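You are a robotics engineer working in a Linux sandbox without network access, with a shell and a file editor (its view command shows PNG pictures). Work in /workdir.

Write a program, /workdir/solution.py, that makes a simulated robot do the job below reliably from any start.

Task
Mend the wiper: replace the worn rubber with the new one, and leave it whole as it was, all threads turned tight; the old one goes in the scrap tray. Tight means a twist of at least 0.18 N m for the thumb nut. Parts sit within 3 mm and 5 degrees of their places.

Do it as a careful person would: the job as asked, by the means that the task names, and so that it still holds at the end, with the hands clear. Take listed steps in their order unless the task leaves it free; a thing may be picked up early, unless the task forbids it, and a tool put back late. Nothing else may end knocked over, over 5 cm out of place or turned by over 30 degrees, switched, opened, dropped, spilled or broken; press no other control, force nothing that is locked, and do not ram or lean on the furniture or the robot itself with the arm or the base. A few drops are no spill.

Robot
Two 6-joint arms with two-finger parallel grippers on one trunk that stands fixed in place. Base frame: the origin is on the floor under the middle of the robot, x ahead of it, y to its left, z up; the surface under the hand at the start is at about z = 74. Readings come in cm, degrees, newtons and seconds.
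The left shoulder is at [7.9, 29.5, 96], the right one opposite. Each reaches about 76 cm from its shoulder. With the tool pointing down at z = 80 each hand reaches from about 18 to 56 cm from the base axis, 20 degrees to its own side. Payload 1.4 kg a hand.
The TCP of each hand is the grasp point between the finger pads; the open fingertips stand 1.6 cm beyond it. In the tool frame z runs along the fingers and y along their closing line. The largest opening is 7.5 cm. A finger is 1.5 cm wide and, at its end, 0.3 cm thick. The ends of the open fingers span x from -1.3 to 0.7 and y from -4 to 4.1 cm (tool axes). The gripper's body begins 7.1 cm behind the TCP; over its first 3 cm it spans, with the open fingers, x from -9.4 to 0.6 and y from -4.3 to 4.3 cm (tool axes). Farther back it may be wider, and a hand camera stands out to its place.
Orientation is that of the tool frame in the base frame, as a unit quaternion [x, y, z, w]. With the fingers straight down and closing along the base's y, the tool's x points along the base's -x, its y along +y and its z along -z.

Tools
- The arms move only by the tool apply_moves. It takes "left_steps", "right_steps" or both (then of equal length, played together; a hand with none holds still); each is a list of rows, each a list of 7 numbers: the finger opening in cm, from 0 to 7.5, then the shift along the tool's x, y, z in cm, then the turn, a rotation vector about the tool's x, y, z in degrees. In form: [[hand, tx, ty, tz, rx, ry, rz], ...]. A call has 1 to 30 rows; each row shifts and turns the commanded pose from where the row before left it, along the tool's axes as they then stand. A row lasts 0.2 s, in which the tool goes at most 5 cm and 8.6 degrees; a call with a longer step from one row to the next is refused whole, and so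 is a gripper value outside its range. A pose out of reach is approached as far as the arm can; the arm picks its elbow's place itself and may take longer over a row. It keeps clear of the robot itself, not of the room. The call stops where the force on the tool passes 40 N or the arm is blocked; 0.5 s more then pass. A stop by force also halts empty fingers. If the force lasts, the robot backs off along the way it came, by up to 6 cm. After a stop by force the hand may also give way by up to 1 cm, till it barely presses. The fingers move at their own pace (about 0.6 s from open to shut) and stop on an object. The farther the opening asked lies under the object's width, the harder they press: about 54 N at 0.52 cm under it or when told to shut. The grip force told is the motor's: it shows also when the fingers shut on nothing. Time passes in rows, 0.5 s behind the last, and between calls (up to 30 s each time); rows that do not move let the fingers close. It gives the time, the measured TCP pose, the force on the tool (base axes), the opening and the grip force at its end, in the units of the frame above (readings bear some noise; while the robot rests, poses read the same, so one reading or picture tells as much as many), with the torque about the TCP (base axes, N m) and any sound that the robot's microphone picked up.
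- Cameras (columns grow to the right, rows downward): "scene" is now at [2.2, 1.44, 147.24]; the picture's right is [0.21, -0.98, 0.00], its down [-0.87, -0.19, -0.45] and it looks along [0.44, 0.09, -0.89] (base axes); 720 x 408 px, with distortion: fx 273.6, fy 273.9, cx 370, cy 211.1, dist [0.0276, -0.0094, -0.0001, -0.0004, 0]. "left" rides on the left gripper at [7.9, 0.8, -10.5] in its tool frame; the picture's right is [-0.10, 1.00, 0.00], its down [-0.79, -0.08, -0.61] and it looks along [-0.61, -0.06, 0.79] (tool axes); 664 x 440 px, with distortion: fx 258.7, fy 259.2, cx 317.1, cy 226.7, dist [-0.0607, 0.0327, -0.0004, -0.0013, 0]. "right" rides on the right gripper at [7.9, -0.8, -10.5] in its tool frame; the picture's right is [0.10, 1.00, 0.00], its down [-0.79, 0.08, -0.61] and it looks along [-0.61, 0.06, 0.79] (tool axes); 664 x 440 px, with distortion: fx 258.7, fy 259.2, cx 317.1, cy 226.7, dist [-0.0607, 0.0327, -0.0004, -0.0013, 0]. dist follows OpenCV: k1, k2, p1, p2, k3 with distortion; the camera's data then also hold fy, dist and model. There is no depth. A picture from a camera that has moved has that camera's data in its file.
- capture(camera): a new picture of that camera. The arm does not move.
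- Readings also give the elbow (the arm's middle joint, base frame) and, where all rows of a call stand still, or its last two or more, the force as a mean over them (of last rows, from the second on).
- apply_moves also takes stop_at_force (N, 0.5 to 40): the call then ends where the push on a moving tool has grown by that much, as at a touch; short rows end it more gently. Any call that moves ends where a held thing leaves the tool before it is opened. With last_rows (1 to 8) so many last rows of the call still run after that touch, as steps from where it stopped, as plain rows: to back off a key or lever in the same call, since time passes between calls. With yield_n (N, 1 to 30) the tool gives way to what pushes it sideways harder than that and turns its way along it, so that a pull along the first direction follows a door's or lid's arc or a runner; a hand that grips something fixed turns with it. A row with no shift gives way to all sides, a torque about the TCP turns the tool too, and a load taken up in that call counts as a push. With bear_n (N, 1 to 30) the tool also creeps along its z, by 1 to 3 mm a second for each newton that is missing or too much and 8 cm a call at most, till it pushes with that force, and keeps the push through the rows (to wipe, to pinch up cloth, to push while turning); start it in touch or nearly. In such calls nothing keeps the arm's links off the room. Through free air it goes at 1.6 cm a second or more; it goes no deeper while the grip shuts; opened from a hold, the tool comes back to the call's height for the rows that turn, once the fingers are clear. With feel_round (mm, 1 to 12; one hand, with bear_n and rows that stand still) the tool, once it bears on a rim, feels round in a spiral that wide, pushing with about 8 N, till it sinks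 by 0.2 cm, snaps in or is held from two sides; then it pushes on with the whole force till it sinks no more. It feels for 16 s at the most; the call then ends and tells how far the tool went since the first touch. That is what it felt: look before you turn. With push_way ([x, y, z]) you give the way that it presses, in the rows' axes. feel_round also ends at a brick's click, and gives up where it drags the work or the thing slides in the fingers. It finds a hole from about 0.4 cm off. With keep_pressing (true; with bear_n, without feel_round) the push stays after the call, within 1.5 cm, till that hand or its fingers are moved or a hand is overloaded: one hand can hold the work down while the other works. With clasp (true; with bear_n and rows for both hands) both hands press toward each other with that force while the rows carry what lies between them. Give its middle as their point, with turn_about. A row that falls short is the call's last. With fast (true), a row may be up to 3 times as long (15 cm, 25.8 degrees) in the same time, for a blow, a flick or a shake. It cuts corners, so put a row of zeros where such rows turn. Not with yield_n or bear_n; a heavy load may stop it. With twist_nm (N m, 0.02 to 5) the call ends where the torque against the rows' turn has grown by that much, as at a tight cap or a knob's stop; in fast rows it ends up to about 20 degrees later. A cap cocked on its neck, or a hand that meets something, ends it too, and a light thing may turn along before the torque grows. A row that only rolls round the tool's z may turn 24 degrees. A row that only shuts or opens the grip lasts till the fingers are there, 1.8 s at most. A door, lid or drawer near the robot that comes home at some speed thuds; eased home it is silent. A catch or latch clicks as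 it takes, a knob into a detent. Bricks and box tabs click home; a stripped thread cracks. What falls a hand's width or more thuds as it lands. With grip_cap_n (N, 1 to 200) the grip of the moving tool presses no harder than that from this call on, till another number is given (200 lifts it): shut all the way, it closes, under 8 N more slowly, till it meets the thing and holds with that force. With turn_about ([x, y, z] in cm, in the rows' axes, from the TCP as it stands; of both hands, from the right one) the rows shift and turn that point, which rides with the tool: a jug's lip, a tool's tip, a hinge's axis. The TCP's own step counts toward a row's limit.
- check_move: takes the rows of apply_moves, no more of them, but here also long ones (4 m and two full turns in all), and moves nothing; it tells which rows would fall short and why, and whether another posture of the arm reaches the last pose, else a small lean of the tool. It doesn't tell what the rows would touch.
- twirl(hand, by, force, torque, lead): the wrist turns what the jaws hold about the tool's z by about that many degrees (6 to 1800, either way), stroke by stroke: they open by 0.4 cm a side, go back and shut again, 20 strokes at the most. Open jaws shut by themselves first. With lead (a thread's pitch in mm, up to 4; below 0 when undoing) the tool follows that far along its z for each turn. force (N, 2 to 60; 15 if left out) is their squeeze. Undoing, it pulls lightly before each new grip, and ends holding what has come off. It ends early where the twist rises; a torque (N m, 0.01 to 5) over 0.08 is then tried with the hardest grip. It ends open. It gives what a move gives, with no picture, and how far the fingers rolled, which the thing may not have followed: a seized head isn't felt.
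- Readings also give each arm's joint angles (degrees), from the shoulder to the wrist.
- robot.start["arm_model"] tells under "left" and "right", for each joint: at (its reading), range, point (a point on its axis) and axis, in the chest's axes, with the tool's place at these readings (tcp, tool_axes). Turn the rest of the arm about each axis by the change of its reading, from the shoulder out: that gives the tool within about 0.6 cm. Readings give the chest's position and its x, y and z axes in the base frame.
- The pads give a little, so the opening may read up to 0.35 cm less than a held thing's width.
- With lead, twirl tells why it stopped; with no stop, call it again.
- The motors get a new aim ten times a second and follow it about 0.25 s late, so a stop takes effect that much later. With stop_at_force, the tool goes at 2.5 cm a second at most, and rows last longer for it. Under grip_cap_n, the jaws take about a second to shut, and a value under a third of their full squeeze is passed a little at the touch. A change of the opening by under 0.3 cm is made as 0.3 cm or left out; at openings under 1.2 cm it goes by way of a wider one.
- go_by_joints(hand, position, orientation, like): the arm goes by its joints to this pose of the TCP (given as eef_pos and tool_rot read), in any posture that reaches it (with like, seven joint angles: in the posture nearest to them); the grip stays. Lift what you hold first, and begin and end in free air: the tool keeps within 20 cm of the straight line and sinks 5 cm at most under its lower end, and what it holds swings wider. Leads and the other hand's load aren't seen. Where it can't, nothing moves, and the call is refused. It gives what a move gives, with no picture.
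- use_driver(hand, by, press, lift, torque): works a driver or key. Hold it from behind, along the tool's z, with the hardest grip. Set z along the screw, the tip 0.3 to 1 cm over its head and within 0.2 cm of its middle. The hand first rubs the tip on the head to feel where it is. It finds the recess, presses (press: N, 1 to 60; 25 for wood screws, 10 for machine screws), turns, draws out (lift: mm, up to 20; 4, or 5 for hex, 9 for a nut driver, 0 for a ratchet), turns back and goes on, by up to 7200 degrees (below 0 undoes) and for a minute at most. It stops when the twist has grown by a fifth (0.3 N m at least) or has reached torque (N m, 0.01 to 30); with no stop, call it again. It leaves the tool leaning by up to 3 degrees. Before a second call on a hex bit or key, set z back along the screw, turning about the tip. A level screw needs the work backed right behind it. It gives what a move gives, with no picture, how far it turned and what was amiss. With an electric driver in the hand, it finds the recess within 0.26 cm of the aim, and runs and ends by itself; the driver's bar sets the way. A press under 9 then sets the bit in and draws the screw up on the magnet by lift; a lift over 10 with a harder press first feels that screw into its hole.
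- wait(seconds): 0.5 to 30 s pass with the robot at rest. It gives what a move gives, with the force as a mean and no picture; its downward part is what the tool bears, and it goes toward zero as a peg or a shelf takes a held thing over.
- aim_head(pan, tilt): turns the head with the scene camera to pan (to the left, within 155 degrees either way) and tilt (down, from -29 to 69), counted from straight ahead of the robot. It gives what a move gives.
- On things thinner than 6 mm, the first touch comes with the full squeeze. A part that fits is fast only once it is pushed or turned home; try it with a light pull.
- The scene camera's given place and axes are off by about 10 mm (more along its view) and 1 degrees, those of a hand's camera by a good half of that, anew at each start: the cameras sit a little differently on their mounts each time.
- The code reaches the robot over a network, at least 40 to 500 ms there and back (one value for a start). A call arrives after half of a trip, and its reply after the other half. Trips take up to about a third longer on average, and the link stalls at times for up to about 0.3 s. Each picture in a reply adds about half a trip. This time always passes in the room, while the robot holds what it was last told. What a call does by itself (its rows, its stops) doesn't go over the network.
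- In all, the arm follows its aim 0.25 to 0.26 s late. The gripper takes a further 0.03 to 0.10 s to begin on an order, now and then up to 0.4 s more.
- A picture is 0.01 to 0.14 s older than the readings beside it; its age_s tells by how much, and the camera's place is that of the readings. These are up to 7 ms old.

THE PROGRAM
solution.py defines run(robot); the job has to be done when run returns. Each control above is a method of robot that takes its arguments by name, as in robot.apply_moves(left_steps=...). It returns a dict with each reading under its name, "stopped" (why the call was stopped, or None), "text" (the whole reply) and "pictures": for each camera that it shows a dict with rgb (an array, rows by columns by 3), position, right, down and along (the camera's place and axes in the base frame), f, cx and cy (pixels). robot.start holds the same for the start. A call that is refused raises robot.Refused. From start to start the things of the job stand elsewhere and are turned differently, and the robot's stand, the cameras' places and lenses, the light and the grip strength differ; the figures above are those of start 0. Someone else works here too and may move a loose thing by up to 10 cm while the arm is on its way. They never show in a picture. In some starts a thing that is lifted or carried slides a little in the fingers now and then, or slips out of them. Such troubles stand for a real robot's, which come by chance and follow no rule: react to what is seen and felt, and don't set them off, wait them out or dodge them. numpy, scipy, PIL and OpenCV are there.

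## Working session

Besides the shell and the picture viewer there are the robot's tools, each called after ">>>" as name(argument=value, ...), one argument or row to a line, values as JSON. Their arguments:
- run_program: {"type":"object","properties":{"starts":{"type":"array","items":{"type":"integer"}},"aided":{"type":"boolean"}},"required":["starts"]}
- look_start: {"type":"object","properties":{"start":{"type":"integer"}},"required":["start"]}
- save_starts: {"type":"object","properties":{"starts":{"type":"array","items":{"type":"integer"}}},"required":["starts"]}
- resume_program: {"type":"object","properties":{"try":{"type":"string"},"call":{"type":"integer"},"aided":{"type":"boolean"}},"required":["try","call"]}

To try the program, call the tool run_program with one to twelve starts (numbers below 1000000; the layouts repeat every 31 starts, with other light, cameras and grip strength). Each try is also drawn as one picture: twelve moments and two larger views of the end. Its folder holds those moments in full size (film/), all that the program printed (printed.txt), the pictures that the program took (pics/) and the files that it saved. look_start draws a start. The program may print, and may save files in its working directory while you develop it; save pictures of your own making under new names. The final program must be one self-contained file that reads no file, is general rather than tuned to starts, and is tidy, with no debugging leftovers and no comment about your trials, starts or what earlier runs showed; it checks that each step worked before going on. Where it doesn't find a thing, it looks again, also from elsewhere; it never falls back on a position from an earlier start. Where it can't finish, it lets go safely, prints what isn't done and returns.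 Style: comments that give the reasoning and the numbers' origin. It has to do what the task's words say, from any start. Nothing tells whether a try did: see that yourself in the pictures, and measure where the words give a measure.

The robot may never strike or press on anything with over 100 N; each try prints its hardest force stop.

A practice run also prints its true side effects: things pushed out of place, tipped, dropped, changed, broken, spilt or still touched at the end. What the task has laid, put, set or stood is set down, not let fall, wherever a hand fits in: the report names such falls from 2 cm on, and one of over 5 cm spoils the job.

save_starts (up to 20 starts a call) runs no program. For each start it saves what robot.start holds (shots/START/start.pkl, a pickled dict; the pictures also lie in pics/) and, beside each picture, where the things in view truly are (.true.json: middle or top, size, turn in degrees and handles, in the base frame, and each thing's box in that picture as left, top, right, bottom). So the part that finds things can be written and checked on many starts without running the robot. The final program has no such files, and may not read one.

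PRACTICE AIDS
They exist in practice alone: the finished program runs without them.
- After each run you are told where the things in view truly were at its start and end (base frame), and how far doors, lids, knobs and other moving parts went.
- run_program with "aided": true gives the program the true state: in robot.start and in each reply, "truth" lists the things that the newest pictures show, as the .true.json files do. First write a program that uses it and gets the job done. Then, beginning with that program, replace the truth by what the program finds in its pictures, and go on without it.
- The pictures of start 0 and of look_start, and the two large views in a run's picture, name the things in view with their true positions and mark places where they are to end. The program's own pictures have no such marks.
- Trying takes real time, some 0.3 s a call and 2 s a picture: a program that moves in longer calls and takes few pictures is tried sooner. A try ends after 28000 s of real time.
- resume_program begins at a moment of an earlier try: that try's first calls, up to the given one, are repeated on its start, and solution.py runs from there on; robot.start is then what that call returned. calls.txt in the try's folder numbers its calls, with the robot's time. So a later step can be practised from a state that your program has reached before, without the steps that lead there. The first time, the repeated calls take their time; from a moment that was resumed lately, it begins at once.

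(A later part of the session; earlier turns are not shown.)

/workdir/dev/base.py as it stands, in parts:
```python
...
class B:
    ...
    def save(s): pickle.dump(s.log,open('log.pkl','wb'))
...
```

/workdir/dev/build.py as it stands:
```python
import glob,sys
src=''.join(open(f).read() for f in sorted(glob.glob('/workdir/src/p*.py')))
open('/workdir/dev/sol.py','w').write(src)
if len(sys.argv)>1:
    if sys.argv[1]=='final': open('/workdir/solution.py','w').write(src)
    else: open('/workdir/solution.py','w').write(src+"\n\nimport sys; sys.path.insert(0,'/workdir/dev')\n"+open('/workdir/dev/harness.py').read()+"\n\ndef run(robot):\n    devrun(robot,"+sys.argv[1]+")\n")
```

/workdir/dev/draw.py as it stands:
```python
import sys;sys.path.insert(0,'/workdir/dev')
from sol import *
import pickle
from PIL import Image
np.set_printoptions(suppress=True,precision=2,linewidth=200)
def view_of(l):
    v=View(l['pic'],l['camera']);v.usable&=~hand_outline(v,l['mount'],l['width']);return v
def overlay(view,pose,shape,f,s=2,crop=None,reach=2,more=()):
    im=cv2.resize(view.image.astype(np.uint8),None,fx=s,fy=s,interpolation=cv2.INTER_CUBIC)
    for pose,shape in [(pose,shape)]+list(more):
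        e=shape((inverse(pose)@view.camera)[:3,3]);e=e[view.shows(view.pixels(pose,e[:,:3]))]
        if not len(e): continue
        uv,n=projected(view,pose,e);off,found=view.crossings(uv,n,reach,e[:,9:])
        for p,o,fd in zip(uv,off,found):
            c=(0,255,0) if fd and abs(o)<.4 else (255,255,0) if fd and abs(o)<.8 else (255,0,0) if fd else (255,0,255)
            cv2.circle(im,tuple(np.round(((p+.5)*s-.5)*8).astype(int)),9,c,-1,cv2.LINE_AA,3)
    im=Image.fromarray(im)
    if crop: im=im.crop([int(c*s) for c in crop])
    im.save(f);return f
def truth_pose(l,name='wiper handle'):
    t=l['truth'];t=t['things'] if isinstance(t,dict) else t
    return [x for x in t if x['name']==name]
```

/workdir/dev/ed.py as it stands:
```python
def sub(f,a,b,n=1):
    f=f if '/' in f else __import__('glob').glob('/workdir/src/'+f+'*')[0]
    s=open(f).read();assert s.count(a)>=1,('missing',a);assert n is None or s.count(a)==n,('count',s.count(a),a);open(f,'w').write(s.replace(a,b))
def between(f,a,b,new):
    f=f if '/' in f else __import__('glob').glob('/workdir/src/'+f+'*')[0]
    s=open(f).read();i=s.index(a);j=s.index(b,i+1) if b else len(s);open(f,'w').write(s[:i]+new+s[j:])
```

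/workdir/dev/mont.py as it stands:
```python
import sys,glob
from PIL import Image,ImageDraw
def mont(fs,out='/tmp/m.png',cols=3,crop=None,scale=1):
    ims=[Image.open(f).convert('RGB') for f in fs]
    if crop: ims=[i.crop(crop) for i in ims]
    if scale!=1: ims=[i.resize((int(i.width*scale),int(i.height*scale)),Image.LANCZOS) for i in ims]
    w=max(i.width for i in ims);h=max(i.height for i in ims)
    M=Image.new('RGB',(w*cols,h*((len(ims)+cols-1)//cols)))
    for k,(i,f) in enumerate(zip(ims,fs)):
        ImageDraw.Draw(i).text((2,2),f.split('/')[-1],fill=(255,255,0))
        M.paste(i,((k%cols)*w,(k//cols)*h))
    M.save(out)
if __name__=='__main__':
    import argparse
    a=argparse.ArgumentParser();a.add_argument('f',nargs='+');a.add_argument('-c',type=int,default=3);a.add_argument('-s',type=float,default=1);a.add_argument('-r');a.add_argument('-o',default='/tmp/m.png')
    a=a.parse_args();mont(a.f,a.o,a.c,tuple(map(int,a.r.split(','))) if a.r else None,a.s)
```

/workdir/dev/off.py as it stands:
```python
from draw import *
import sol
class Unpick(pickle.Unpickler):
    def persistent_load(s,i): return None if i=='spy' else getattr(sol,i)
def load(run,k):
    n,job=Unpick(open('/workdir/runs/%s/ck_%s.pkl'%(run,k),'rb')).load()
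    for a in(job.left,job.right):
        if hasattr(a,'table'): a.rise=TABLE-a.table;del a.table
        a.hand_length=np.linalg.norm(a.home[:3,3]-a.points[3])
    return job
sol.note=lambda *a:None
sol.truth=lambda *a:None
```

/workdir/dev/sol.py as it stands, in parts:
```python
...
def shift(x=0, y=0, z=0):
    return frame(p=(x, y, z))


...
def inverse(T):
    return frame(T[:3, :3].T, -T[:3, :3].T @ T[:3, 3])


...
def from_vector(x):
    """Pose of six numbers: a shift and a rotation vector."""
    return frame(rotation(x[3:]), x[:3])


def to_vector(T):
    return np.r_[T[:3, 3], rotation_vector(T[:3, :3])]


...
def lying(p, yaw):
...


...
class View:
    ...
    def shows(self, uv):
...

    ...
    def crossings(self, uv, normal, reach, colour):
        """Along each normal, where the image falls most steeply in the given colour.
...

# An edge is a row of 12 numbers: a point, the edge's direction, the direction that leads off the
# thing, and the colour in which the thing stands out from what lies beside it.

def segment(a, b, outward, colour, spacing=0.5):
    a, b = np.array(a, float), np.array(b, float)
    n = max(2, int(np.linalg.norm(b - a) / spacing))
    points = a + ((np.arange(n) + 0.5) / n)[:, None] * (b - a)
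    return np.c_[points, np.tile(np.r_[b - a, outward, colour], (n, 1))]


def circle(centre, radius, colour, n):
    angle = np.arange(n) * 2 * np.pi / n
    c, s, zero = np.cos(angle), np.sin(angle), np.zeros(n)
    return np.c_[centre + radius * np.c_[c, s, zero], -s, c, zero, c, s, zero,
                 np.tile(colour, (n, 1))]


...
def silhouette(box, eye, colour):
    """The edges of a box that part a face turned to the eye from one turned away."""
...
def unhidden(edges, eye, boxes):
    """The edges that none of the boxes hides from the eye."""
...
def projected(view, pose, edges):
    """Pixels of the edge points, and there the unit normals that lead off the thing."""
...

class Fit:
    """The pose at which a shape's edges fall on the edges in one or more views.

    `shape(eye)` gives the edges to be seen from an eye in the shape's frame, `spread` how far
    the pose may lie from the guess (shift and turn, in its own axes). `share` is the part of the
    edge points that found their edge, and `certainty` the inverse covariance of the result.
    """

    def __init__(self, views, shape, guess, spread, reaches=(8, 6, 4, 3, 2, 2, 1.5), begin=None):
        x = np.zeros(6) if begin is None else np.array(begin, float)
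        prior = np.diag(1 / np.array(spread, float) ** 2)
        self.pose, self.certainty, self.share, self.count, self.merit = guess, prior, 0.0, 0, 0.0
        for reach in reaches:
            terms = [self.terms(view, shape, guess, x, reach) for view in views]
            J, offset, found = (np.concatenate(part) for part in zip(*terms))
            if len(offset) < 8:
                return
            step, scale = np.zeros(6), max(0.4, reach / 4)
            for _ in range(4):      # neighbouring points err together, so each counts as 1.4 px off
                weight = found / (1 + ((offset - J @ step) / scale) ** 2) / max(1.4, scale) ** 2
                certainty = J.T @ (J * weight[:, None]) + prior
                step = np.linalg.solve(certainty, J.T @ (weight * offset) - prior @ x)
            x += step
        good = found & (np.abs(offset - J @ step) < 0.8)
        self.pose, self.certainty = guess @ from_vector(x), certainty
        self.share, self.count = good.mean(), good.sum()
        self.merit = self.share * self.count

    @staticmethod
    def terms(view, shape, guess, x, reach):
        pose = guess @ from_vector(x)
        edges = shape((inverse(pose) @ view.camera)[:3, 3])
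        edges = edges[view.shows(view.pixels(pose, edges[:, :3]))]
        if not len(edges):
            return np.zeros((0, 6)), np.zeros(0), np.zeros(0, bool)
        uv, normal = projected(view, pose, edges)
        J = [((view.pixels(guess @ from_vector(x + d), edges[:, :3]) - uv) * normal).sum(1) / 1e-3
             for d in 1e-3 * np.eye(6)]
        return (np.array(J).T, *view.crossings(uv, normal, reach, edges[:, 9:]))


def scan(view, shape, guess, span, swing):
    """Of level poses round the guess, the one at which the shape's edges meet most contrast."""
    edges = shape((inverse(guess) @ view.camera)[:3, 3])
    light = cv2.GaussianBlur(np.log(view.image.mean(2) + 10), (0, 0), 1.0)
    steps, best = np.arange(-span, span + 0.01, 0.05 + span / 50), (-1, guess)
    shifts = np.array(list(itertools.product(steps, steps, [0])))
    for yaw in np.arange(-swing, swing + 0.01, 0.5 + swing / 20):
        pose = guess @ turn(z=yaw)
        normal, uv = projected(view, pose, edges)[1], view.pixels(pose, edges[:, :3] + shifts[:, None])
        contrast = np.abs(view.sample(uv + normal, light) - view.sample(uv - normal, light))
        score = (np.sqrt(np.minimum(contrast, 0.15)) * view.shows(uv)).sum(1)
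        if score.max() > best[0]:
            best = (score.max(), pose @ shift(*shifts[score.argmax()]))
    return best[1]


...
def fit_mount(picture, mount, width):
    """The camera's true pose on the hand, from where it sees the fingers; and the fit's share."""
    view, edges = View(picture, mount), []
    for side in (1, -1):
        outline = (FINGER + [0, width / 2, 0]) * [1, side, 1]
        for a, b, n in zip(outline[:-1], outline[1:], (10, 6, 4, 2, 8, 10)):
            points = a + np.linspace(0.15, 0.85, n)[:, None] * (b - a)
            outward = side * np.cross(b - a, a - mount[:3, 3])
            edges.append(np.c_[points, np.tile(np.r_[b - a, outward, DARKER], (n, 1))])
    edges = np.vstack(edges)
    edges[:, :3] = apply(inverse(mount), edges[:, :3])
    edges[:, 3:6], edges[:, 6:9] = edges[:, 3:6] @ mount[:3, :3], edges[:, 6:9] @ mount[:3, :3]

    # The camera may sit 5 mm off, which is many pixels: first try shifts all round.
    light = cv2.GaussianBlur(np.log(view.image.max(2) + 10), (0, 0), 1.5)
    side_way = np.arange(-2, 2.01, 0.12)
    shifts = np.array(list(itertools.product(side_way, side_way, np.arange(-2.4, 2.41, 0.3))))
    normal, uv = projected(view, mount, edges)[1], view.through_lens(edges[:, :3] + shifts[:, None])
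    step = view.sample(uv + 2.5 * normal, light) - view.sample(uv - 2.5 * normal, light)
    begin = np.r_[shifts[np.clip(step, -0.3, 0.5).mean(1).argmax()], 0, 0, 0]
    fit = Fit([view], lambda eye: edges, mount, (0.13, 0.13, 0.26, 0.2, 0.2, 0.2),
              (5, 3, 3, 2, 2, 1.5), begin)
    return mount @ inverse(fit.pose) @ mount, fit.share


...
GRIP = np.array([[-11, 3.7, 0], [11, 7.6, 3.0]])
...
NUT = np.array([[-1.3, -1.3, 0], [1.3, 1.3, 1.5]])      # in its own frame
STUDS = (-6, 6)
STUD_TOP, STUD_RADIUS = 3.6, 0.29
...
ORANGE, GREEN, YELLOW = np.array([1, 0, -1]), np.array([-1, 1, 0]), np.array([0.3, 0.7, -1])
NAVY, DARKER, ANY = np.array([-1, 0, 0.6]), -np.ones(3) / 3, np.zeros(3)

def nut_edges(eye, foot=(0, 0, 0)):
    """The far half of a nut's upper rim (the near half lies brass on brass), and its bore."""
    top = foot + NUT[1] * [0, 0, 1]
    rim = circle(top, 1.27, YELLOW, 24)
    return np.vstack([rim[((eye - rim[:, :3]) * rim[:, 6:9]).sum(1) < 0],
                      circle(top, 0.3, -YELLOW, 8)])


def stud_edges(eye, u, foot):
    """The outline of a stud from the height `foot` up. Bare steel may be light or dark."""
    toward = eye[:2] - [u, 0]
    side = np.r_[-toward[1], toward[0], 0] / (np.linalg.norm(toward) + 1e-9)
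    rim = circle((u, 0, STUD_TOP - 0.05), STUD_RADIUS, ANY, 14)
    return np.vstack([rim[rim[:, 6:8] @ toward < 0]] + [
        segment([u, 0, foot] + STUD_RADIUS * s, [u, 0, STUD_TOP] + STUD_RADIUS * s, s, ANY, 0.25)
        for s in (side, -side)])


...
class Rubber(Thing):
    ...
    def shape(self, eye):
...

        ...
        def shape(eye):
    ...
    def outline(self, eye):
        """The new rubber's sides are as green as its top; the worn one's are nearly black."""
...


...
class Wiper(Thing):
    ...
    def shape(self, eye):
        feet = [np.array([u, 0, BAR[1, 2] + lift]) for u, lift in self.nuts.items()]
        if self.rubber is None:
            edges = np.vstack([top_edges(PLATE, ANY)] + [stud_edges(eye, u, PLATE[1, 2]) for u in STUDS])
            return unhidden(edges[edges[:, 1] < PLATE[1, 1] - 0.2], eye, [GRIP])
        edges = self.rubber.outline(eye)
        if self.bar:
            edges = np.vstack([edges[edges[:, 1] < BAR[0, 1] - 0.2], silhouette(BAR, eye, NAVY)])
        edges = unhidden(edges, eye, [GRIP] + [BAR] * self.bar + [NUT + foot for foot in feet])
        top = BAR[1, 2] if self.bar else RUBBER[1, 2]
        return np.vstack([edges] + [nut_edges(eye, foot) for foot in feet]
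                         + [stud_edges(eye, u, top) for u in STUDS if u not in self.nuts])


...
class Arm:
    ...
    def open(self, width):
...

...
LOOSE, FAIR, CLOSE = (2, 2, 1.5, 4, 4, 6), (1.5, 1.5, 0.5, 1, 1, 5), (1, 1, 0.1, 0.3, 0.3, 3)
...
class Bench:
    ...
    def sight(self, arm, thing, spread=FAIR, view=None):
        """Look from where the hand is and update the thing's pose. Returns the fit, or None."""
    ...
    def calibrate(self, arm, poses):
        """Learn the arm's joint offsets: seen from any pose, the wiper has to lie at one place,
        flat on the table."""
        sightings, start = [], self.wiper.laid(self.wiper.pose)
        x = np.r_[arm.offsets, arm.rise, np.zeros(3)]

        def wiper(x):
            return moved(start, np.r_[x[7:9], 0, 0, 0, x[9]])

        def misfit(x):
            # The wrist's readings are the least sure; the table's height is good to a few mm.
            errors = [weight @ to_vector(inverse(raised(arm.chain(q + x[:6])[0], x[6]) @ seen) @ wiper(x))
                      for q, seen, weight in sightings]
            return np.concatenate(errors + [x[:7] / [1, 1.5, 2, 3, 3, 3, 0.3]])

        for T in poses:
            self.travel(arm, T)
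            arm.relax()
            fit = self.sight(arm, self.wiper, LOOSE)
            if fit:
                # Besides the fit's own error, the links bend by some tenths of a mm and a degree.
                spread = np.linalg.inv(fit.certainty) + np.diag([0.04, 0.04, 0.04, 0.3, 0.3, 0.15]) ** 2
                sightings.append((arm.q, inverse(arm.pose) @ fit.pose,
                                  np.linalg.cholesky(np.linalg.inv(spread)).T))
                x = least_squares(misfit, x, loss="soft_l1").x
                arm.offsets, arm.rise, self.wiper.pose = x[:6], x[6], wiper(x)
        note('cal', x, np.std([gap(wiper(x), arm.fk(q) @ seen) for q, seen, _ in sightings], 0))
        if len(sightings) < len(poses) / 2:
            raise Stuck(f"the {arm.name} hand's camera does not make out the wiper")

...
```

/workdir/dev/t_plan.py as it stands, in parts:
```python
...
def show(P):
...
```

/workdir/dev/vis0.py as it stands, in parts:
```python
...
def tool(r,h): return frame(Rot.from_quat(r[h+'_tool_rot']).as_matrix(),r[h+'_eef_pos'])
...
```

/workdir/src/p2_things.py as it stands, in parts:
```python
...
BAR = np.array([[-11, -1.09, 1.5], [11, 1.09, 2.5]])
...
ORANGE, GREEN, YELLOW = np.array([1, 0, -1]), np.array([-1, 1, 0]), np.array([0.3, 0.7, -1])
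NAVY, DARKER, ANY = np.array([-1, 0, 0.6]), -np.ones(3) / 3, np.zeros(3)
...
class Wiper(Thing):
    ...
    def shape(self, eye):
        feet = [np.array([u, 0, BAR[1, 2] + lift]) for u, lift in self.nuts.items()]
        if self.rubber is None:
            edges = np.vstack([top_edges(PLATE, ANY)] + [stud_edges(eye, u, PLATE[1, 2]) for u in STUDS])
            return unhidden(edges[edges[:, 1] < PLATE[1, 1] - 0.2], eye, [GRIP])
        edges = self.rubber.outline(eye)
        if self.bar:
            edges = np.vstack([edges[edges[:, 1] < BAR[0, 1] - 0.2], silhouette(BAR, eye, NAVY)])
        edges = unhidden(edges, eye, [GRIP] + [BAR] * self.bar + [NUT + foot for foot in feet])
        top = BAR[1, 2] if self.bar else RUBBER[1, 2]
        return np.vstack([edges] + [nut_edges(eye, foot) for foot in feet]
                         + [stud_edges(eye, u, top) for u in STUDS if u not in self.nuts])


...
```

>>> resume_program(
  try="036_start29",
  call=344,
  aided=true,
)

```text
start 29: the program ran to its end; ended at 868 s after 174 calls; force stops 0; side effects: none; picture: runs/044_start29/film.png
truly, at the start (base frame, cm): wiper handle middle [52.6, 10.2, 75.8], turned -114.0 degrees; new rubber middle [60.9, -21.1, 75.0], turned -47.0 degrees; clamp bar middle [49.9, 11.4, 76.0], turned -114.0 degrees; thumb nut middle [52.3, 16.9, 77.2], turned -114.0 degrees; thumb nut middle [47.5, 5.9, 77.2], turned -114.0 degrees; worn rubber middle [49.0, 11.8, 75.0], turned -114.0 degrees; scrap top [64.4, 32.4, 74.4], turned -86.0 degrees; spare rubber board middle [64.4, -20.0, 74.3], turned -90.0 degrees; scrap tray middle [64.4, 32.4, 75.1], turned -86.0 degrees
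truly, at the end (base frame, cm): wiper handle middle [33.6, 1.6, 75.8], turned -92.0 degrees; new rubber middle [29.7, 1.8, 75.0], turned -92.0 degrees; clamp bar middle [30.5, 1.6, 76.0], turned -92.0 degrees; thumb nut middle [28.6, 17.0, 74.7], turned 126.0 degrees; thumb nut middle [31.3, -16.7, 74.7], turned 97.0 degrees; worn rubber middle [64.0, 32.6, 74.8], turned 4.0 degrees; spare rubber board middle [64.4, -20.1, 74.3], turned -90.0 degrees
[ 0.17 -0.08 -0.    0.01 -0.03 -0.14] 0.94 66
   T; wiper [33.6, 1.5, 75.8] y-91 t0; new r [25.2, -1.5, 78.9] y-91 t1
393|686 peck [0.7 0. ] 0.04 8 [-0.08  0.01  0.04  0.23 -0.57  0.07]
398|690 load new rubber [-0.    0.    0.01 -0.27 -0.   -0.04] 1.00 88
398|690 sight wiper [-0.12  0.1  -0.01  0.02 -0.02  0.16] 0.82 56
   T; wiper [33.6, 1.5, 75.8] y-91 t0; new r [25.6, -1.5, 78.9] y-91 t0
410|710 peck [0. 0.] -0.03 11 [-0.02 -0.02 -0.03  0.26 -0.62  0.07]
421|725 peck [-0.05  0.04] 0.04 10 [-0.1   0.01  0.04  0.14 -0.19  0.01]
427|733 peck [ 0.01 -0.09] 0.01 5 [ 0.05  0.05  0.01 -0.13 -0.67 -0.08]
439|750 peck [0.07 0.09] -0.06 11 [-0.03 -0.02 -0.06 -0.33 -0.42 -0.02]
450|765 peck [-0.13 -0.02] -0.10 10 [ 0.05  0.01 -0.1  -0.51 -0.14  0.08]
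462|781 peck [ 0.12 -0.08] -0.03 11 [ 0.03  0.   -0.03 -0.78 -0.59  0.02]
468|787 load new rubber [-0.   -0.   -0.01  0.08  0.11  0.07] 0.97 86
468|787 sight wiper [ 0.01  0.07  0.    0.01 -0.01 -0.37] 0.84 59
   T; wiper [33.5, 1.6, 75.8] y-92 t0; new r [25.1, -1.3, 78.9] y-91 t1
473|798 peck [-0.04  0.15] -0.51 4 [ 0.23 -0.18 -0.51 -0.6  -0.52 -0.1 ]
474|801 seated [-0.09  0.1   0.07 -0.14  0.15  0.04]
479|806 sight wiper [ 0.17 -0.15  0.    0.47  0.14 -0.27] 0.87 114
   T; wiper [33.6, 1.6, 75.8] y-92 t0; new r [29.7, 1.8, 75.0] y-92 t0
479|806 == 7 fit the clamp bar
482|814 sight wiper [ 2.66  0.31 -0.28 -1.22 -0.61  0.12] 0.85 120
484|817 sight clamp bar [ 0.04 -0.1   0.49 -0.01  0.46 -0.25] 1.00 140
486|820 sight clamp bar [-0.07  0.03  0.11  0.17  0.08 -0.36] 0.97 117
488|822 sight clamp bar [ 0.01  0.02 -0.02  0.15 -0.03  0.06] 0.97 108
492|829 took clamp bar 2.14 [-0.15  0.15 -0.08  0.24  0.94  0.25]
494|831 load clamp bar [-0.16 -0.13  0.09  0.51  0.09  0.15] 0.97 75
499|838 load clamp bar [ 0.02 -0.   -0.03 -0.04 -0.14 -0.07] 0.95 74
499|838 sight wiper [-0.11  0.15  0.07  0.11 -0.06  0.39] 0.84 56
   T; wiper [33.6, 1.6, 75.8] y-92 t0; clamp [26.5, 4.6, 79.0] y-92 t1
503|847 peck [0.7 0. ] 0.11 3 [ 0.04 -0.03  0.11  0.33 -0.29 -0.06]
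508|851 load clamp bar [-0.01 -0.    0.01 -0.03  0.08 -0.03] 0.96 75
508|851 sight wiper [-0.02  0.01  0.03  0.04 -0.06 -0.03] 0.93 62
   T; wiper [33.6, 1.6, 75.8] y-92 t0; clamp [26.7, 4.8, 78.9] y-92 t1
512|860 peck [0. 0.] -0.74 3 [-0.13 -0.03 -0.74 -0.02  0.63 -0.02]
513|862 seated [ 0.   -0.08 -0.09  0.03  0.09  0.01]
518|868 sight wiper [ 0.21 -0.01 -0.12 -0.3  -0.54  0.12] 0.64 108
   T; wiper [33.6, 1.6, 75.8] y-92 t0; clamp [30.5, 1.6, 76.0] y-92 t0
518|868 == end 8
```

```bash
cd /workdir && cat > dev/show.py <<'EOF'
# usage: show.py run stageckpt n[,n..] thing : overlay of a refit on logged looks
from off import *
from mont import mont
run,k,ns,name=sys.argv[1:5];job=load(run,k);L=pickle.load(open('/workdir/runs/%s/log.pkl'%run,'rb'));fs=[]
thing=eval('job.'+name)
for n in map(int,ns.split(',')):
    l=[l for l in L if l['n']==n][0];v=view_of(l);arm=getattr(job,l['arm']);p=thing.pose
    f=job.sight(arm,thing,FAIR,v);print(n,f and (f.share,f.count),to_vector(thing.pose))
    fs.append(overlay(v,thing.pose,thing.shape,'/tmp/o%d.png'%n,s=float(sys.argv[5]) if len(sys.argv)>5 else 2,crop=eval(sys.argv[6]) if len(sys.argv)>6 else None));thing.pose=p
mont(fs,cols=min(2,len(fs)))
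EOF
cd dev && python3 show.py 044_start29 8 518 wiper 2 "(100,40,560,330)"
```

```text
518 (np.float64(0.6390532544378699), np.int64(108)) [ 31.37   1.65  73.98   0.19  -0.66 -91.69]
```

View /tmp/m.png

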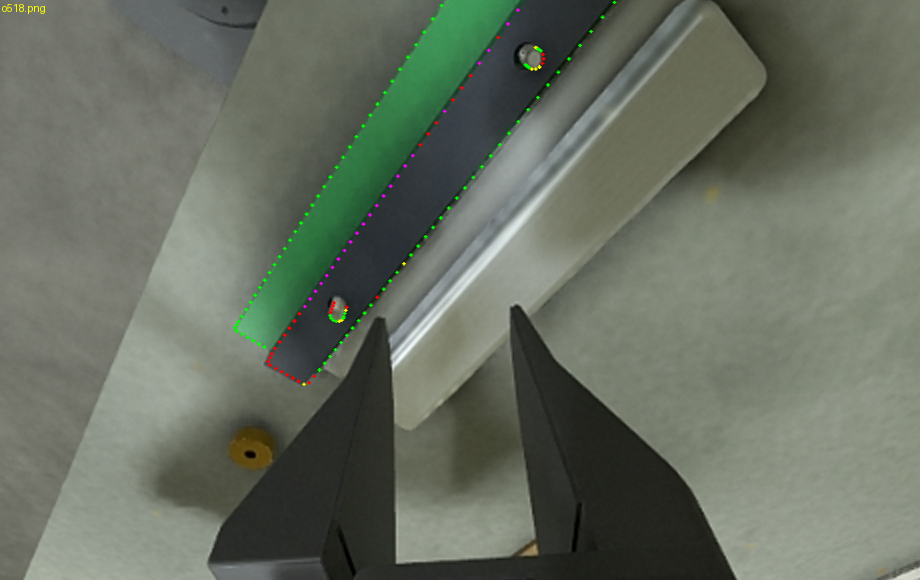

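```bash
cd /workdir && python3 - <<'EOF'
import sys;sys.path.insert(0,'/workdir/dev')
from ed import *
sub('p2','''            edges = np.vstack([edges[edges[:, 1] < BAR[0, 1] - 0.2], silhouette(BAR, eye, NAVY)])
''','''            colour = NAVY - GREEN * (self.rubber.colour == "green")
            edges = np.vstack([edges[edges[:, 1] < BAR[0, 1] - 0.2], silhouette(BAR, eye, colour)])
''')
EOF
python3 dev/build.py "first=8,last=8,ckpt='044_start29'"; cd dev; python3 show.py 044_start29 8 518 wiper
```

```text
518 (np.float64(0.6569767441860465), np.int64(113)) [ 31.37   1.64  73.97   0.36  -0.91 -91.71]
```

>>> resume_program(
  try="044_start29",
  call=518,
  aided=true,
)

```text
start 29: the program ran to its end; ended at 985 s after 66 calls; force stops 0; side effects: none; picture: runs/045_start29/film.png
truly, at the start (base frame, cm): wiper handle middle [52.6, 10.2, 75.8], turned -114.0 degrees; new rubber middle [60.9, -21.1, 75.0], turned -47.0 degrees; clamp bar middle [49.9, 11.4, 76.0], turned -114.0 degrees; thumb nut middle [52.3, 16.9, 77.2], turned -114.0 degrees; thumb nut middle [47.5, 5.9, 77.2], turned -114.0 degrees; worn rubber middle [49.0, 11.8, 75.0], turned -114.0 degrees; scrap top [64.4, 32.4, 74.4], turned -86.0 degrees; spare rubber board middle [64.4, -20.0, 74.3], turned -90.0 degrees; scrap tray middle [64.4, 32.4, 75.1], turned -86.0 degrees
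truly, at the end (base frame, cm): wiper handle middle [33.5, 1.5, 75.8], turned -92.0 degrees; new rubber middle [29.6, 1.8, 75.0], turned -92.0 degrees; clamp bar middle [30.5, 1.5, 76.0], turned -92.0 degrees; thumb nut middle [28.6, 17.0, 74.7], turned 126.0 degrees; thumb nut middle [30.3, -4.4, 77.7], turned 143.0 degrees; worn rubber middle [64.0, 32.6, 74.8], turned 4.0 degrees; scrap top [64.5, 32.4, 74.4], turned -86.0 degrees; spare rubber board middle [64.4, -20.1, 74.3], turned -90.0 degrees; scrap tray middle [64.5, 32.4, 75.1], turned -86.0 degrees
518|0 == 8 screw on the right nut
521|875 sight wiper [-2.98 -0.2  -0.33  0.29 -0.37 -0.22] 0.83 121
523|878 sight thumb nut [ 0.18 -0.16 -0.06  0.13 -0.04 -0.  ] 0.95 20
525|879 sight thumb nut [-0.08 -0.05 -0.13 -0.03  0.03  0.  ] 0.95 20
527|882 sight thumb nut [ 0.14  0.14  0.1   0.   -0.03 -0.  ] 1.00 22
531|888 took thumb nut 2.28 [ 0.41  0.26  0.32  0.65 -0.65  0.01]
533|890 load thumb nut [-0.24  0.05 -0.14 -0.05  1.47  0.  ] 0.93 13
538|897 load thumb nut [-0.01  0.01 -0.01  0.01  0.1  -0.  ] 0.36 5
538|897 sight wiper [ 0.06 -0.12  0.03  0.05 -0.04 -0.24] 0.62 110
   T; wiper [33.6, 1.6, 75.8] y-92 t0; thumb [28.6, 17.0, 74.7] y126 t0; thumb [29.0, -3.8, 79.4] y-129 t1
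542|905 peck [0.7 0. ] -0.11 3 [ 0.14  0.04 -0.11  0.95 -0.08  1.48]
547|909 load thumb nut [ 0.   -0.    0.01 -0.01 -0.33 -0.  ] 0.43 6
547|909 sight wiper [ 0.07  0.04  0.02  0.05 -0.07 -0.2 ] 0.59 107
   T; wiper [33.6, 1.6, 75.8] y-92 t0; thumb [28.6, 17.0, 74.7] y126 t0; thumb [28.7, -4.0, 79.4] y-129 t1
553|919 peck [0. 0.] -0.47 5 [ 0.03  0.1  -0.47  1.36 -0.35  3.57]
557|930 sight wiper [-0.1   0.1  -0.02  0.01 -0.04 -0.03] 0.51 86
559|934 sight wiper [-0.02 -0.17 -0.32  0.08  0.1  -0.09] 0.86 127
561|938 sight wiper [ 0.02  0.19 -0.03  0.   -0.07 -0.11] 0.58 104
563|942 sight wiper [-0.08 -0.06  0.02 -0.01 -0.08  0.16] 0.57 97
566|951 stroke 0.07 left 5.05
570|957 sight wiper [ 0.04  0.06 -0.04 -0.   -0.06 -0.11] 0.51 86
572|961 sight wiper [-0.02 -0.13 -0.33  0.14  0.19 -0.03] 0.81 121
574|965 sight wiper [ 0.08  0.15 -0.02  0.08 -0.08 -0.23] 0.57 102
576|968 sight wiper [ 0.04 -0.12  0.04 -0.02 -0.04  0.12] 0.53 90
578|973 sight wiper [-0.06 -0.15 -0.4   0.05  0.24  0.26] 0.85 126
580|976 sight wiper [ 0.09  0.15 -0.01  0.02 -0.05 -0.22] 0.59 105
582|980 sight wiper [-0.1  -0.05  0.02  0.04 -0.07  0.15] 0.53 90
584|984 sight wiper [-0.08 -0.14 -0.3   0.23  0.18  0.22] 0.82 121
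584|984 FAILED Stuck('the right hand cannot get hold of its nut') grip_nut:1436 < fit_nut:1611 < <lambda>:1300
```

```bash
cd /workdir/dev && cat > show2.py <<'EOF'
# overlay using the state at failure (last checkpoint + edits): show2.py run ck n,.. "python setup" s crop
from off import *
from mont import mont
run,k,ns,setup=sys.argv[1:5];job=load(run,k);L=pickle.load(open('/workdir/runs/%s/log.pkl'%run,'rb'));fs=[]
job.arms=job.left,job.right
thing=job.wiper;exec(setup)
for n in map(int,ns.split(',')):
    l=[l for l in L if l['n']==n][0];v=view_of(l);arm=getattr(job,l['arm']);p=thing.pose
    f=job.sight(arm,thing,FAIR,v);print(n,f and (f.share,f.count),to_vector(thing.pose))
    fs.append(overlay(v,thing.pose,thing.shape,'/tmp/o%d.png'%n,s=float(sys.argv[5]) if len(sys.argv)>5 else 2,crop=eval(sys.argv[6]) if len(sys.argv)>6 else None));thing.pose=p
mont(fs,cols=min(2,len(fs)))
EOF
python3 show2.py 045_start29 8 547,570 "job.wiper.nuts={};import sol;sol.SEEN=0" 1.5
```

```text
547 (np.float64(0.7552083333333334), np.int64(145)) [ 28.61   1.22  73.98   1.55  -1.34 -92.38]
570 (np.float64(0.64), np.int64(112)) [ 28.58   1.22  74.08   1.53  -0.48 -92.95]
```

View /tmp/m.png

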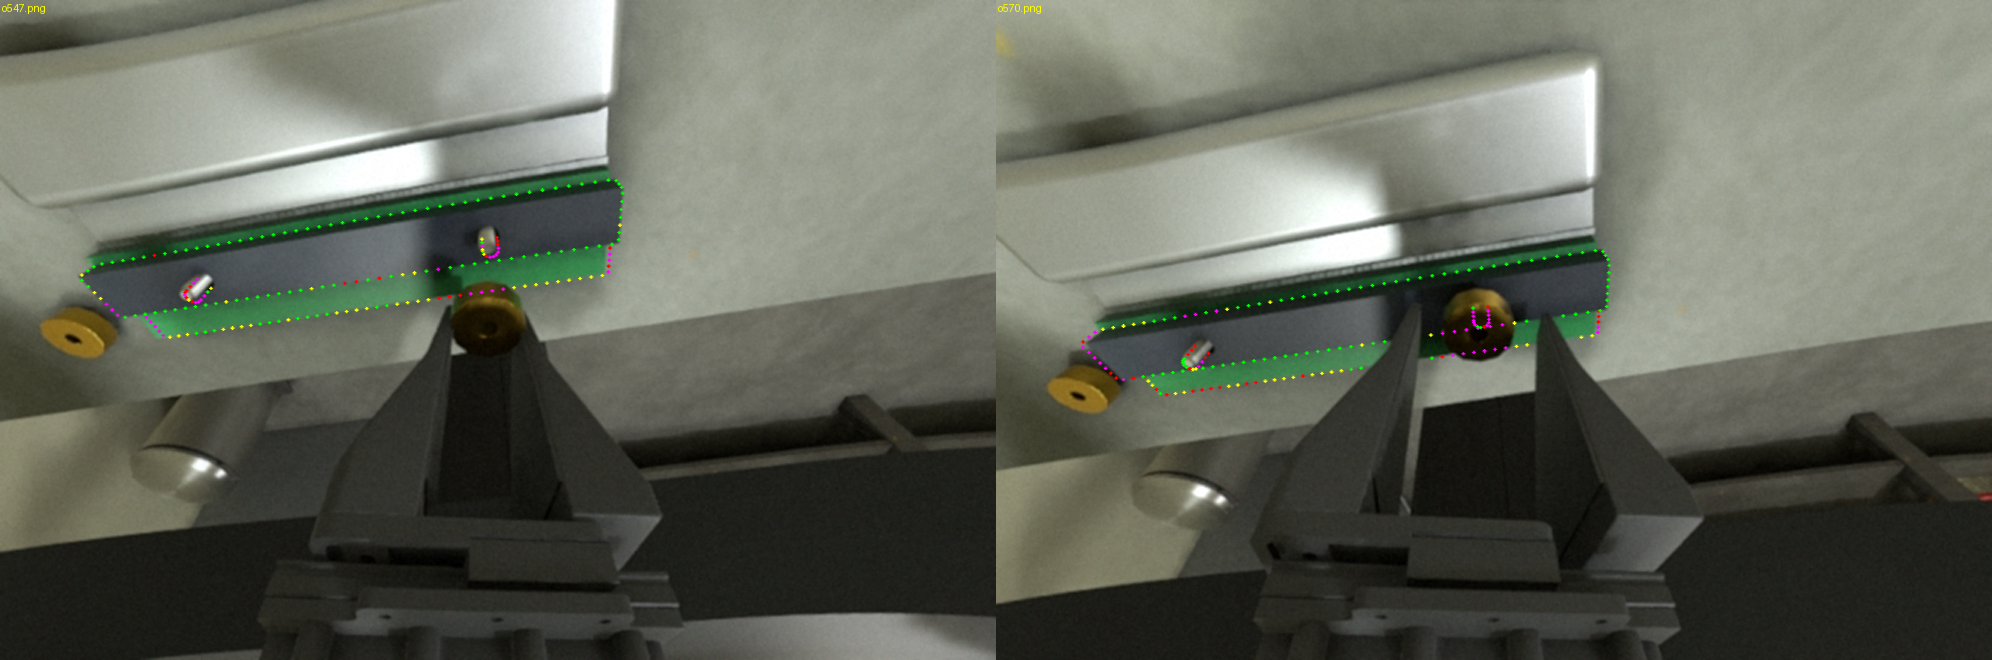

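```bash
cd /workdir/dev && python3 - <<'EOF'
from off import *
from mont import mont
L=pickle.load(open('/workdir/runs/045_start29/log.pkl','rb'));fs=[]
for n,c in((533,(270,170,380,260)),(547,(270,140,380,245)),(570,(265,160,375,260))):
    l=[l for l in L if l['n']==n][0];im=(255*(l['pic']['rgb']/255.)**.6).astype(np.uint8)
    Image.fromarray(im).crop(c).resize((550,int(5*(c[3]-c[1]))),Image.BICUBIC).save('/tmp/z%d.png'%n);fs.append('/tmp/z%d.png'%n)
mont(fs)
EOF
```

```text
(no output)
```

View /tmp/m.png

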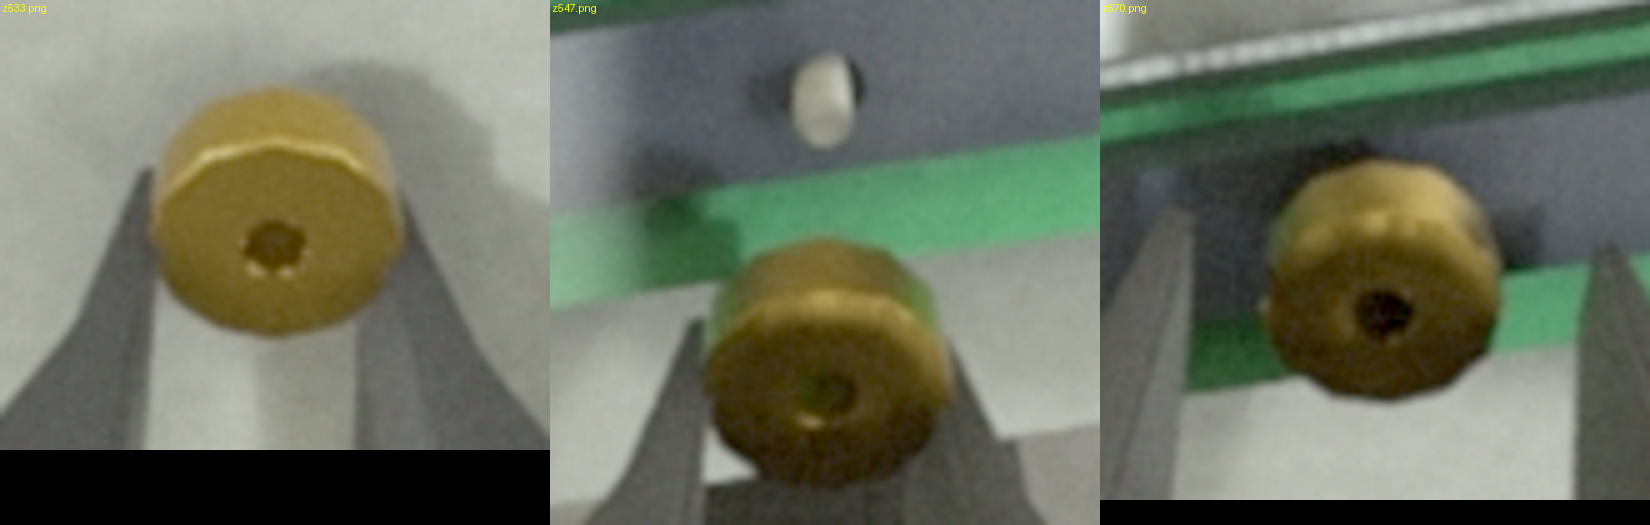

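```bash
cd /workdir && python3 - <<'EOF'
import sys;sys.path.insert(0,'/workdir/dev')
from ed import *
sub('p1','''# An edge is a row of 12 numbers: a point, the edge's direction, the direction that leads off the
# thing, and the colour in which the thing stands out from what lies beside it.
''','''# An edge is a row of 13 numbers: a point, the edge's direction, the direction that leads off the
# thing, the colour in which the thing stands out from what lies beside it, and the number of the
# loose part that it belongs to (0 for none).
PLAY = (0.08, 0.08, 0.6)     # how far a loose part lies off in x, y and yaw: its holes' clearance

''')
sub('p1','np.tile(np.r_[b - a, outward, colour], (n, 1))]\n\n\ndef circle','np.tile(np.r_[b - a, outward, colour, 0], (n, 1))]\n\n\ndef circle')
sub('p1','''                 np.tile(colour, (n, 1))]
''','''                 np.tile(colour, (n, 1)), zero]


def loose(edges, part):
    return np.c_[edges[:, :12], np.full(len(edges), part)]


def with_play(edges, play):
    """The edges with the two loose parts shifted and turned by these six numbers."""
    x, y, yaw = np.r_[0, 0, 0, play].reshape(3, 3)[edges[:, 12].astype(int)].T
    edges = edges.copy()
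    edges[:, :2] += np.c_[x, y] + np.radians(yaw)[:, None] * edges[:, 1::-1] * [-1, 1]
    return edges
''')
between('p1','class Fit:','def scan','''class Fit:
    """The pose at which a shape's edges fall on the edges in a view.

    `shape(eye)` gives the edges to be seen from an eye in the shape's frame, `spread` how far
    the pose may lie from the guess (shift and turn, in its own axes). `share` is the part of the
    edge points that found their edge.
    """

    def __init__(self, view, shape, guess, spread, reaches=(8, 6, 4, 3, 2, 2, 1.5), begin=(0, 0, 0)):
        def pixels(x):
            return view.pixels(guess @ from_vector(x[:6]), with_play(edges, x[6:])[:, :3])

        x, prior = np.r_[begin, np.zeros(9)], np.diag(1 / np.r_[spread, PLAY, PLAY] ** 2)
        self.pose, self.share, self.merit = guess, 0.0, 0.0
        for reach in reaches:
            pose = guess @ from_vector(x[:6])
            edges = shape((inverse(pose) @ view.camera)[:3, 3])
            edges = edges[view.shows(pixels(x))]
            if len(edges) < 8:
                return
            uv, normal = projected(view, pose, with_play(edges, x[6:]))
            J = np.array([((pixels(x + d) - uv) * normal).sum(1) / 1e-3 for d in 1e-3 * np.eye(12)]).T
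            offset, found = view.crossings(uv, normal, reach, edges[:, 9:12])
            step, scale = np.zeros(12), max(0.4, reach / 4)
            for _ in range(4):      # neighbouring points err together, so each counts as 1.4 px off
                weight = found / (1 + ((offset - J @ step) / scale) ** 2) / max(1.4, scale) ** 2
                certainty = J.T @ (J * weight[:, None]) + prior
                step = np.linalg.solve(certainty, J.T @ (weight * offset) - prior @ x)
            x += step
        good = found & (np.abs(offset - J @ step) < 0.8)
        self.pose, self.covariance = guess @ from_vector(x[:6]), np.linalg.inv(certainty)[:6, :6]
        self.share, self.merit = good.mean(), good.mean() * good.sum()
        self.count, self.play = good.sum(), x[6:]   #DEV


''')
sub('p1','np.r_[b - a, outward, DARKER]','np.r_[b - a, outward, DARKER, 0]')
sub('p1','''    begin = np.r_[shifts[np.clip(step, -0.3, 0.5).mean(1).argmax()], 0, 0, 0]
    fit = Fit([view], lambda''','''    begin = shifts[np.clip(step, -0.3, 0.5).mean(1).argmax()]
    fit = Fit(view, lambda''')
sub('p1',"        self.pose, self.share, self.merit = guess, 0.0, 0.0\n","        self.pose, self.share, self.merit = guess, 0.0, 0.0\n        self.count, self.play = 0, np.zeros(6)   #DEV\n")
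sub('p4','Fit([view],','Fit(view,',None)
sub('p4','np.linalg.inv(fit.certainty)','fit.covariance')
between('p2','def nut_edges','def stud_edges','''def nut_edges(eye, foot=(0, 0, 0)):
    """A nut's outline and its bore. Brass mirrors what is round it, so it may be light or dark."""
    top = foot + NUT[1] * [0, 0, 1]
    upper, lower = circle(top, NUT_RADIUS, ANY, 24), circle(foot + np.array([0, 0, LOW_Z]), LOW_R, ANY, 24)
    facing = ((eye - upper[:, :3]) * upper[:, 6:9]).sum(1) > 0
    return np.vstack([upper[~facing], lower[facing], circle(top, 0.3, -YELLOW, 8)])


''')
sub('p2','STUDS = (-6, 6)','NUT_RADIUS, LOW_R, LOW_Z = 1.27, 1.27, 0.05\nSTUDS = (-6, 6)')
between('p2','        edges = self.rubber.outline(eye)\n','        edges = unhidden(edges, eye, [GRIP] +','''        slack = self.rubber.colour == "green" or len(self.nuts) < 2     # once opened, the strips have play
        edges = loose(self.rubber.outline(eye), slack)
        if self.bar:
            colour = NAVY - GREEN * (self.rubber.colour == "green")
            edges = np.vstack([edges[edges[:, 1] < BAR[0, 1] - 0.2],
                               loose(silhouette(BAR, eye, colour), 2 * slack)])
''')
sub('/workdir/dev/draw.py','e[:,9:]','e[:,9:12]')
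sub('/workdir/dev/show2.py','overlay(v,thing.pose,thing.shape,','overlay(v,thing.pose,lambda e:with_play(thing.shape(e),f.play),')
sub('/workdir/dev/show2.py','(f.share,f.count)','(round(f.share,2),f.count,f.play)')
sub('/workdir/dev/show2.py','job.sight(arm,thing,FAIR,v)','job.sight(arm,thing,globals().get("SP",FAIR),v)')
EOF
python3 dev/build.py; cd dev; python3 show2.py 045_start29 8 547,538,570,580 "job.wiper.nuts={};import sol;sol.SEEN=0;SP=CLOSE;thing.pose=lying((28.6,1.2,74),-92)" 1.5 "(20,80,460,300)"
python3 - <<'EOF'
from off import *
import sol
# nut outline calibration on free-lying and held nuts
import glob
S=[]
for run,ns in(('045_start29',(523,525,527,533,538,547)),):
    L=pickle.load(open('/workdir/runs/%s/log.pkl'%run,'rb'))
    for l in L:
        if l['n'] in ns:
            v=view_of(l);tool=l['camera']@inverse(l['mount'])
            g=lying((tool@[0,0,1.6,1])[:3],0) if l['width']<3 else lying((29.3,-17.05,74),0)
            S.append((l['n'],v,g,l['width']))
for r,lr,lz in((1.27,1.27,.05),(1.25,1.25,.05),(1.25,1.2,.05),(1.27,1.2,.05),(1.27,1.22,0),(1.24,1.24,0)):
    sol.NUT_RADIUS,sol.LOW_R,sol.LOW_Z=r,lr,lz
    print(r,lr,lz)
    for n,v,g,w in S:
        f=max((Fit(v,nut_edges,g@shift(a,b),(1,1,.5,.3,.3,1)) for a in(-.5,0,.5) for b in(-.5,0,.5)),key=lambda f:f.merit);print('  ',n,'%.2f'%f.share,(f.pose[:3,3]-g[:3,3]),end='')
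    print()
EOF
```

```text
547 (np.float64(0.93), np.int64(178), array([-0.07,  0.04, -0.06,  0.08, -0.1 , -0.05])) [ 28.66   1.32  74.03   0.06   0.08 -92.28]
538 (np.float64(0.93), np.int64(177), array([-0.07,  0.04, -0.04,  0.08, -0.1 , -0.08])) [ 28.55   1.42  74.03   0.06   0.07 -92.06]
570 (np.float64(0.8), np.int64(141), array([-0.06,  0.05,  0.04,  0.09, -0.05,  0.23])) [ 28.56   1.31  74.03   0.07   0.02 -92.77]
580 (np.float64(0.88), np.int64(162), array([-0.06,  0.03, -0.04,  0.08, -0.08,  0.04])) [ 28.65   1.27  74.08   0.1    0.11 -92.68]
1.27 1.27 0.05
   523 0.78 [-0.14  0.   -0.32]   525 0.81 [-0.35 -0.11 -0.21]   527 0.78 [-0.44 -0.16  0.17]   533 0.75 [-0.6  -0.32 -0.19]   538 0.46 [ 0.71 -0.26 -0.14]   547 0.58 [ 0.55 -0.22 -0.3 ]
1.25 1.25 0.05
   523 0.84 [-0.13  0.01 -0.3 ]   525 0.81 [-0.35 -0.11 -0.16]   527 0.78 [-0.45 -0.18  0.23]   533 0.62 [-0.62 -0.34 -0.14]   538 0.33 [ 0.4  -0.21 -0.43]   547 0.42 [ 0.5  -0.19 -0.32]
1.25 1.2 0.05
   523 0.88 [-0.2  -0.03 -0.13]   525 0.88 [-0.32 -0.09 -0.23]   527 0.75 [-0.21  0.05 -0.18]   533 0.71 [-0.56 -0.3  -0.22]   538 0.42 [ 0.42 -0.21 -0.41]   547 0.42 [ 0.48 -0.2  -0.34]
1.27 1.2 0.05
   523 0.91 [-0.19 -0.02 -0.22]   525 0.84 [-0.34 -0.1  -0.22]   527 0.78 [-0.23  0.   -0.13]   533 0.71 [-0.51 -0.25 -0.32]   538 0.42 [ 0.44 -0.22 -0.41]   547 0.50 [ 0.58 -0.2  -0.27]
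1.27 1.22 0
   523 0.91 [-0.15  0.   -0.31]   525 0.81 [-0.34 -0.09 -0.24]   527 0.78 [-0.43 -0.15  0.16]   533 0.67 [-0.62 -0.34 -0.16]   538 0.46 [ 0.54 -0.23 -0.31]   547 0.46 [ 0.59 -0.21 -0.25]
1.24 1.24 0
   523 0.84 [-0.14  0.   -0.25]   525 0.81 [-0.38 -0.13 -0.09]   527 0.81 [-0.46 -0.18  0.26]   533 0.67 [-0.62 -0.34 -0.13]   538 0.35 [ 0.48 -0.19 -0.02]   547 0.38 [ 0.47 -0.18 -0.34]
```

View /tmp/m.png

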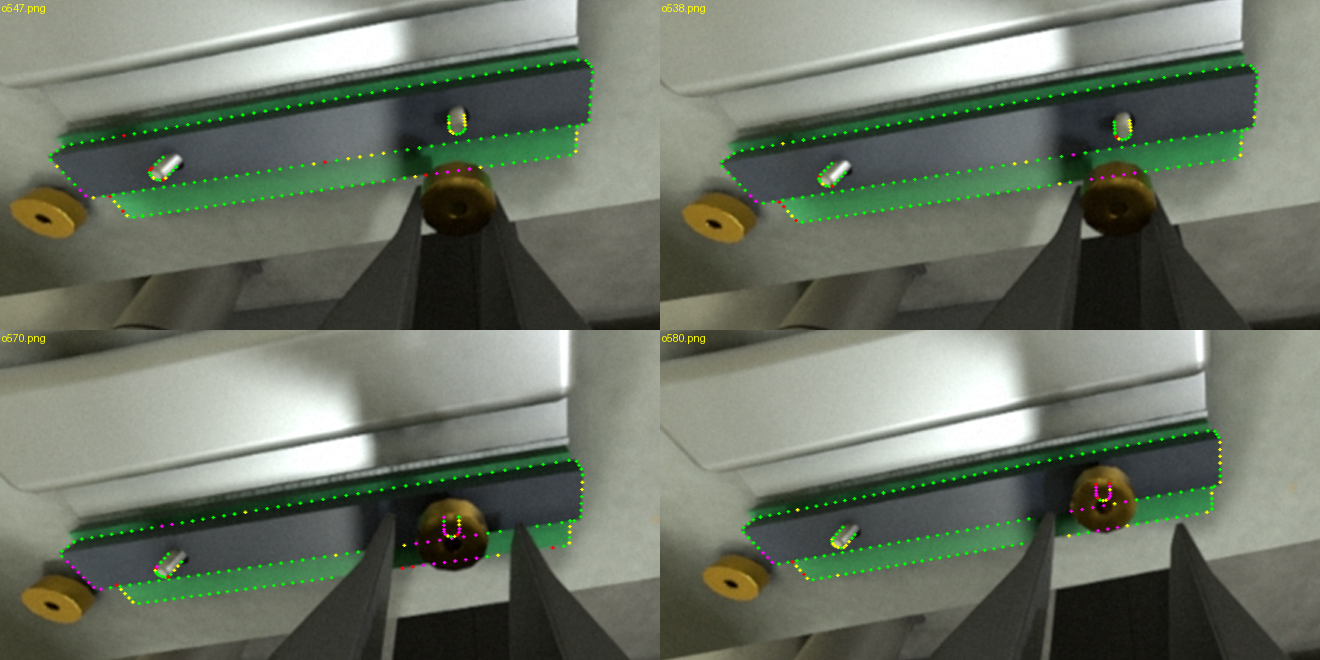

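```bash
cd /workdir/dev && cat > t_nut.py <<'EOF'
from off import *
from mont import mont
import sol
S=[];fs=[]
L=pickle.load(open('/workdir/runs/045_start29/log.pkl','rb'))
for l in L:
    if l['n'] in (525,527,533,538,547,570):
        v=view_of(l);tool=l['camera']@inverse(l['mount'])
        g=lying((tool@[0,0,1.6+(l['n']==570)*.5,1])[:3],0) if l['n']>530 else lying((29.,-17.15,73.9),0)
        f=max((Fit(v,nut_edges,g@shift(a,b),(1,1,.5,.3,.3,1)) for a in(-.5,0,.5) for b in(-.5,0,.5)),key=lambda f:f.merit)
        print(l['n'],'%.2f'%f.share,(inverse(tool)@f.pose)[:3,3]);c=v.pixels(f.pose,[0,0,.75]).astype(int)
        v.image=255*(v.image/255)**.6
        fs.append(overlay(v,f.pose,nut_edges,'/tmp/o%d.png'%l['n'],s=5,crop=(c[0]-35,c[1]-35,c[0]+35,c[1]+35)))
mont(fs)
EOF
python3 t_nut.py
```

```text
525 0.81 [ 0.46 -0.32  8.19]
527 0.81 [0.17 0.02 3.1 ]
533 0.75 [0.68 0.01 1.78]
538 0.46 [0.76 0.04 1.71]
547 0.58 [0.6  0.05 1.88]
570 0.69 [ 0.09 -0.12  2.19]
```

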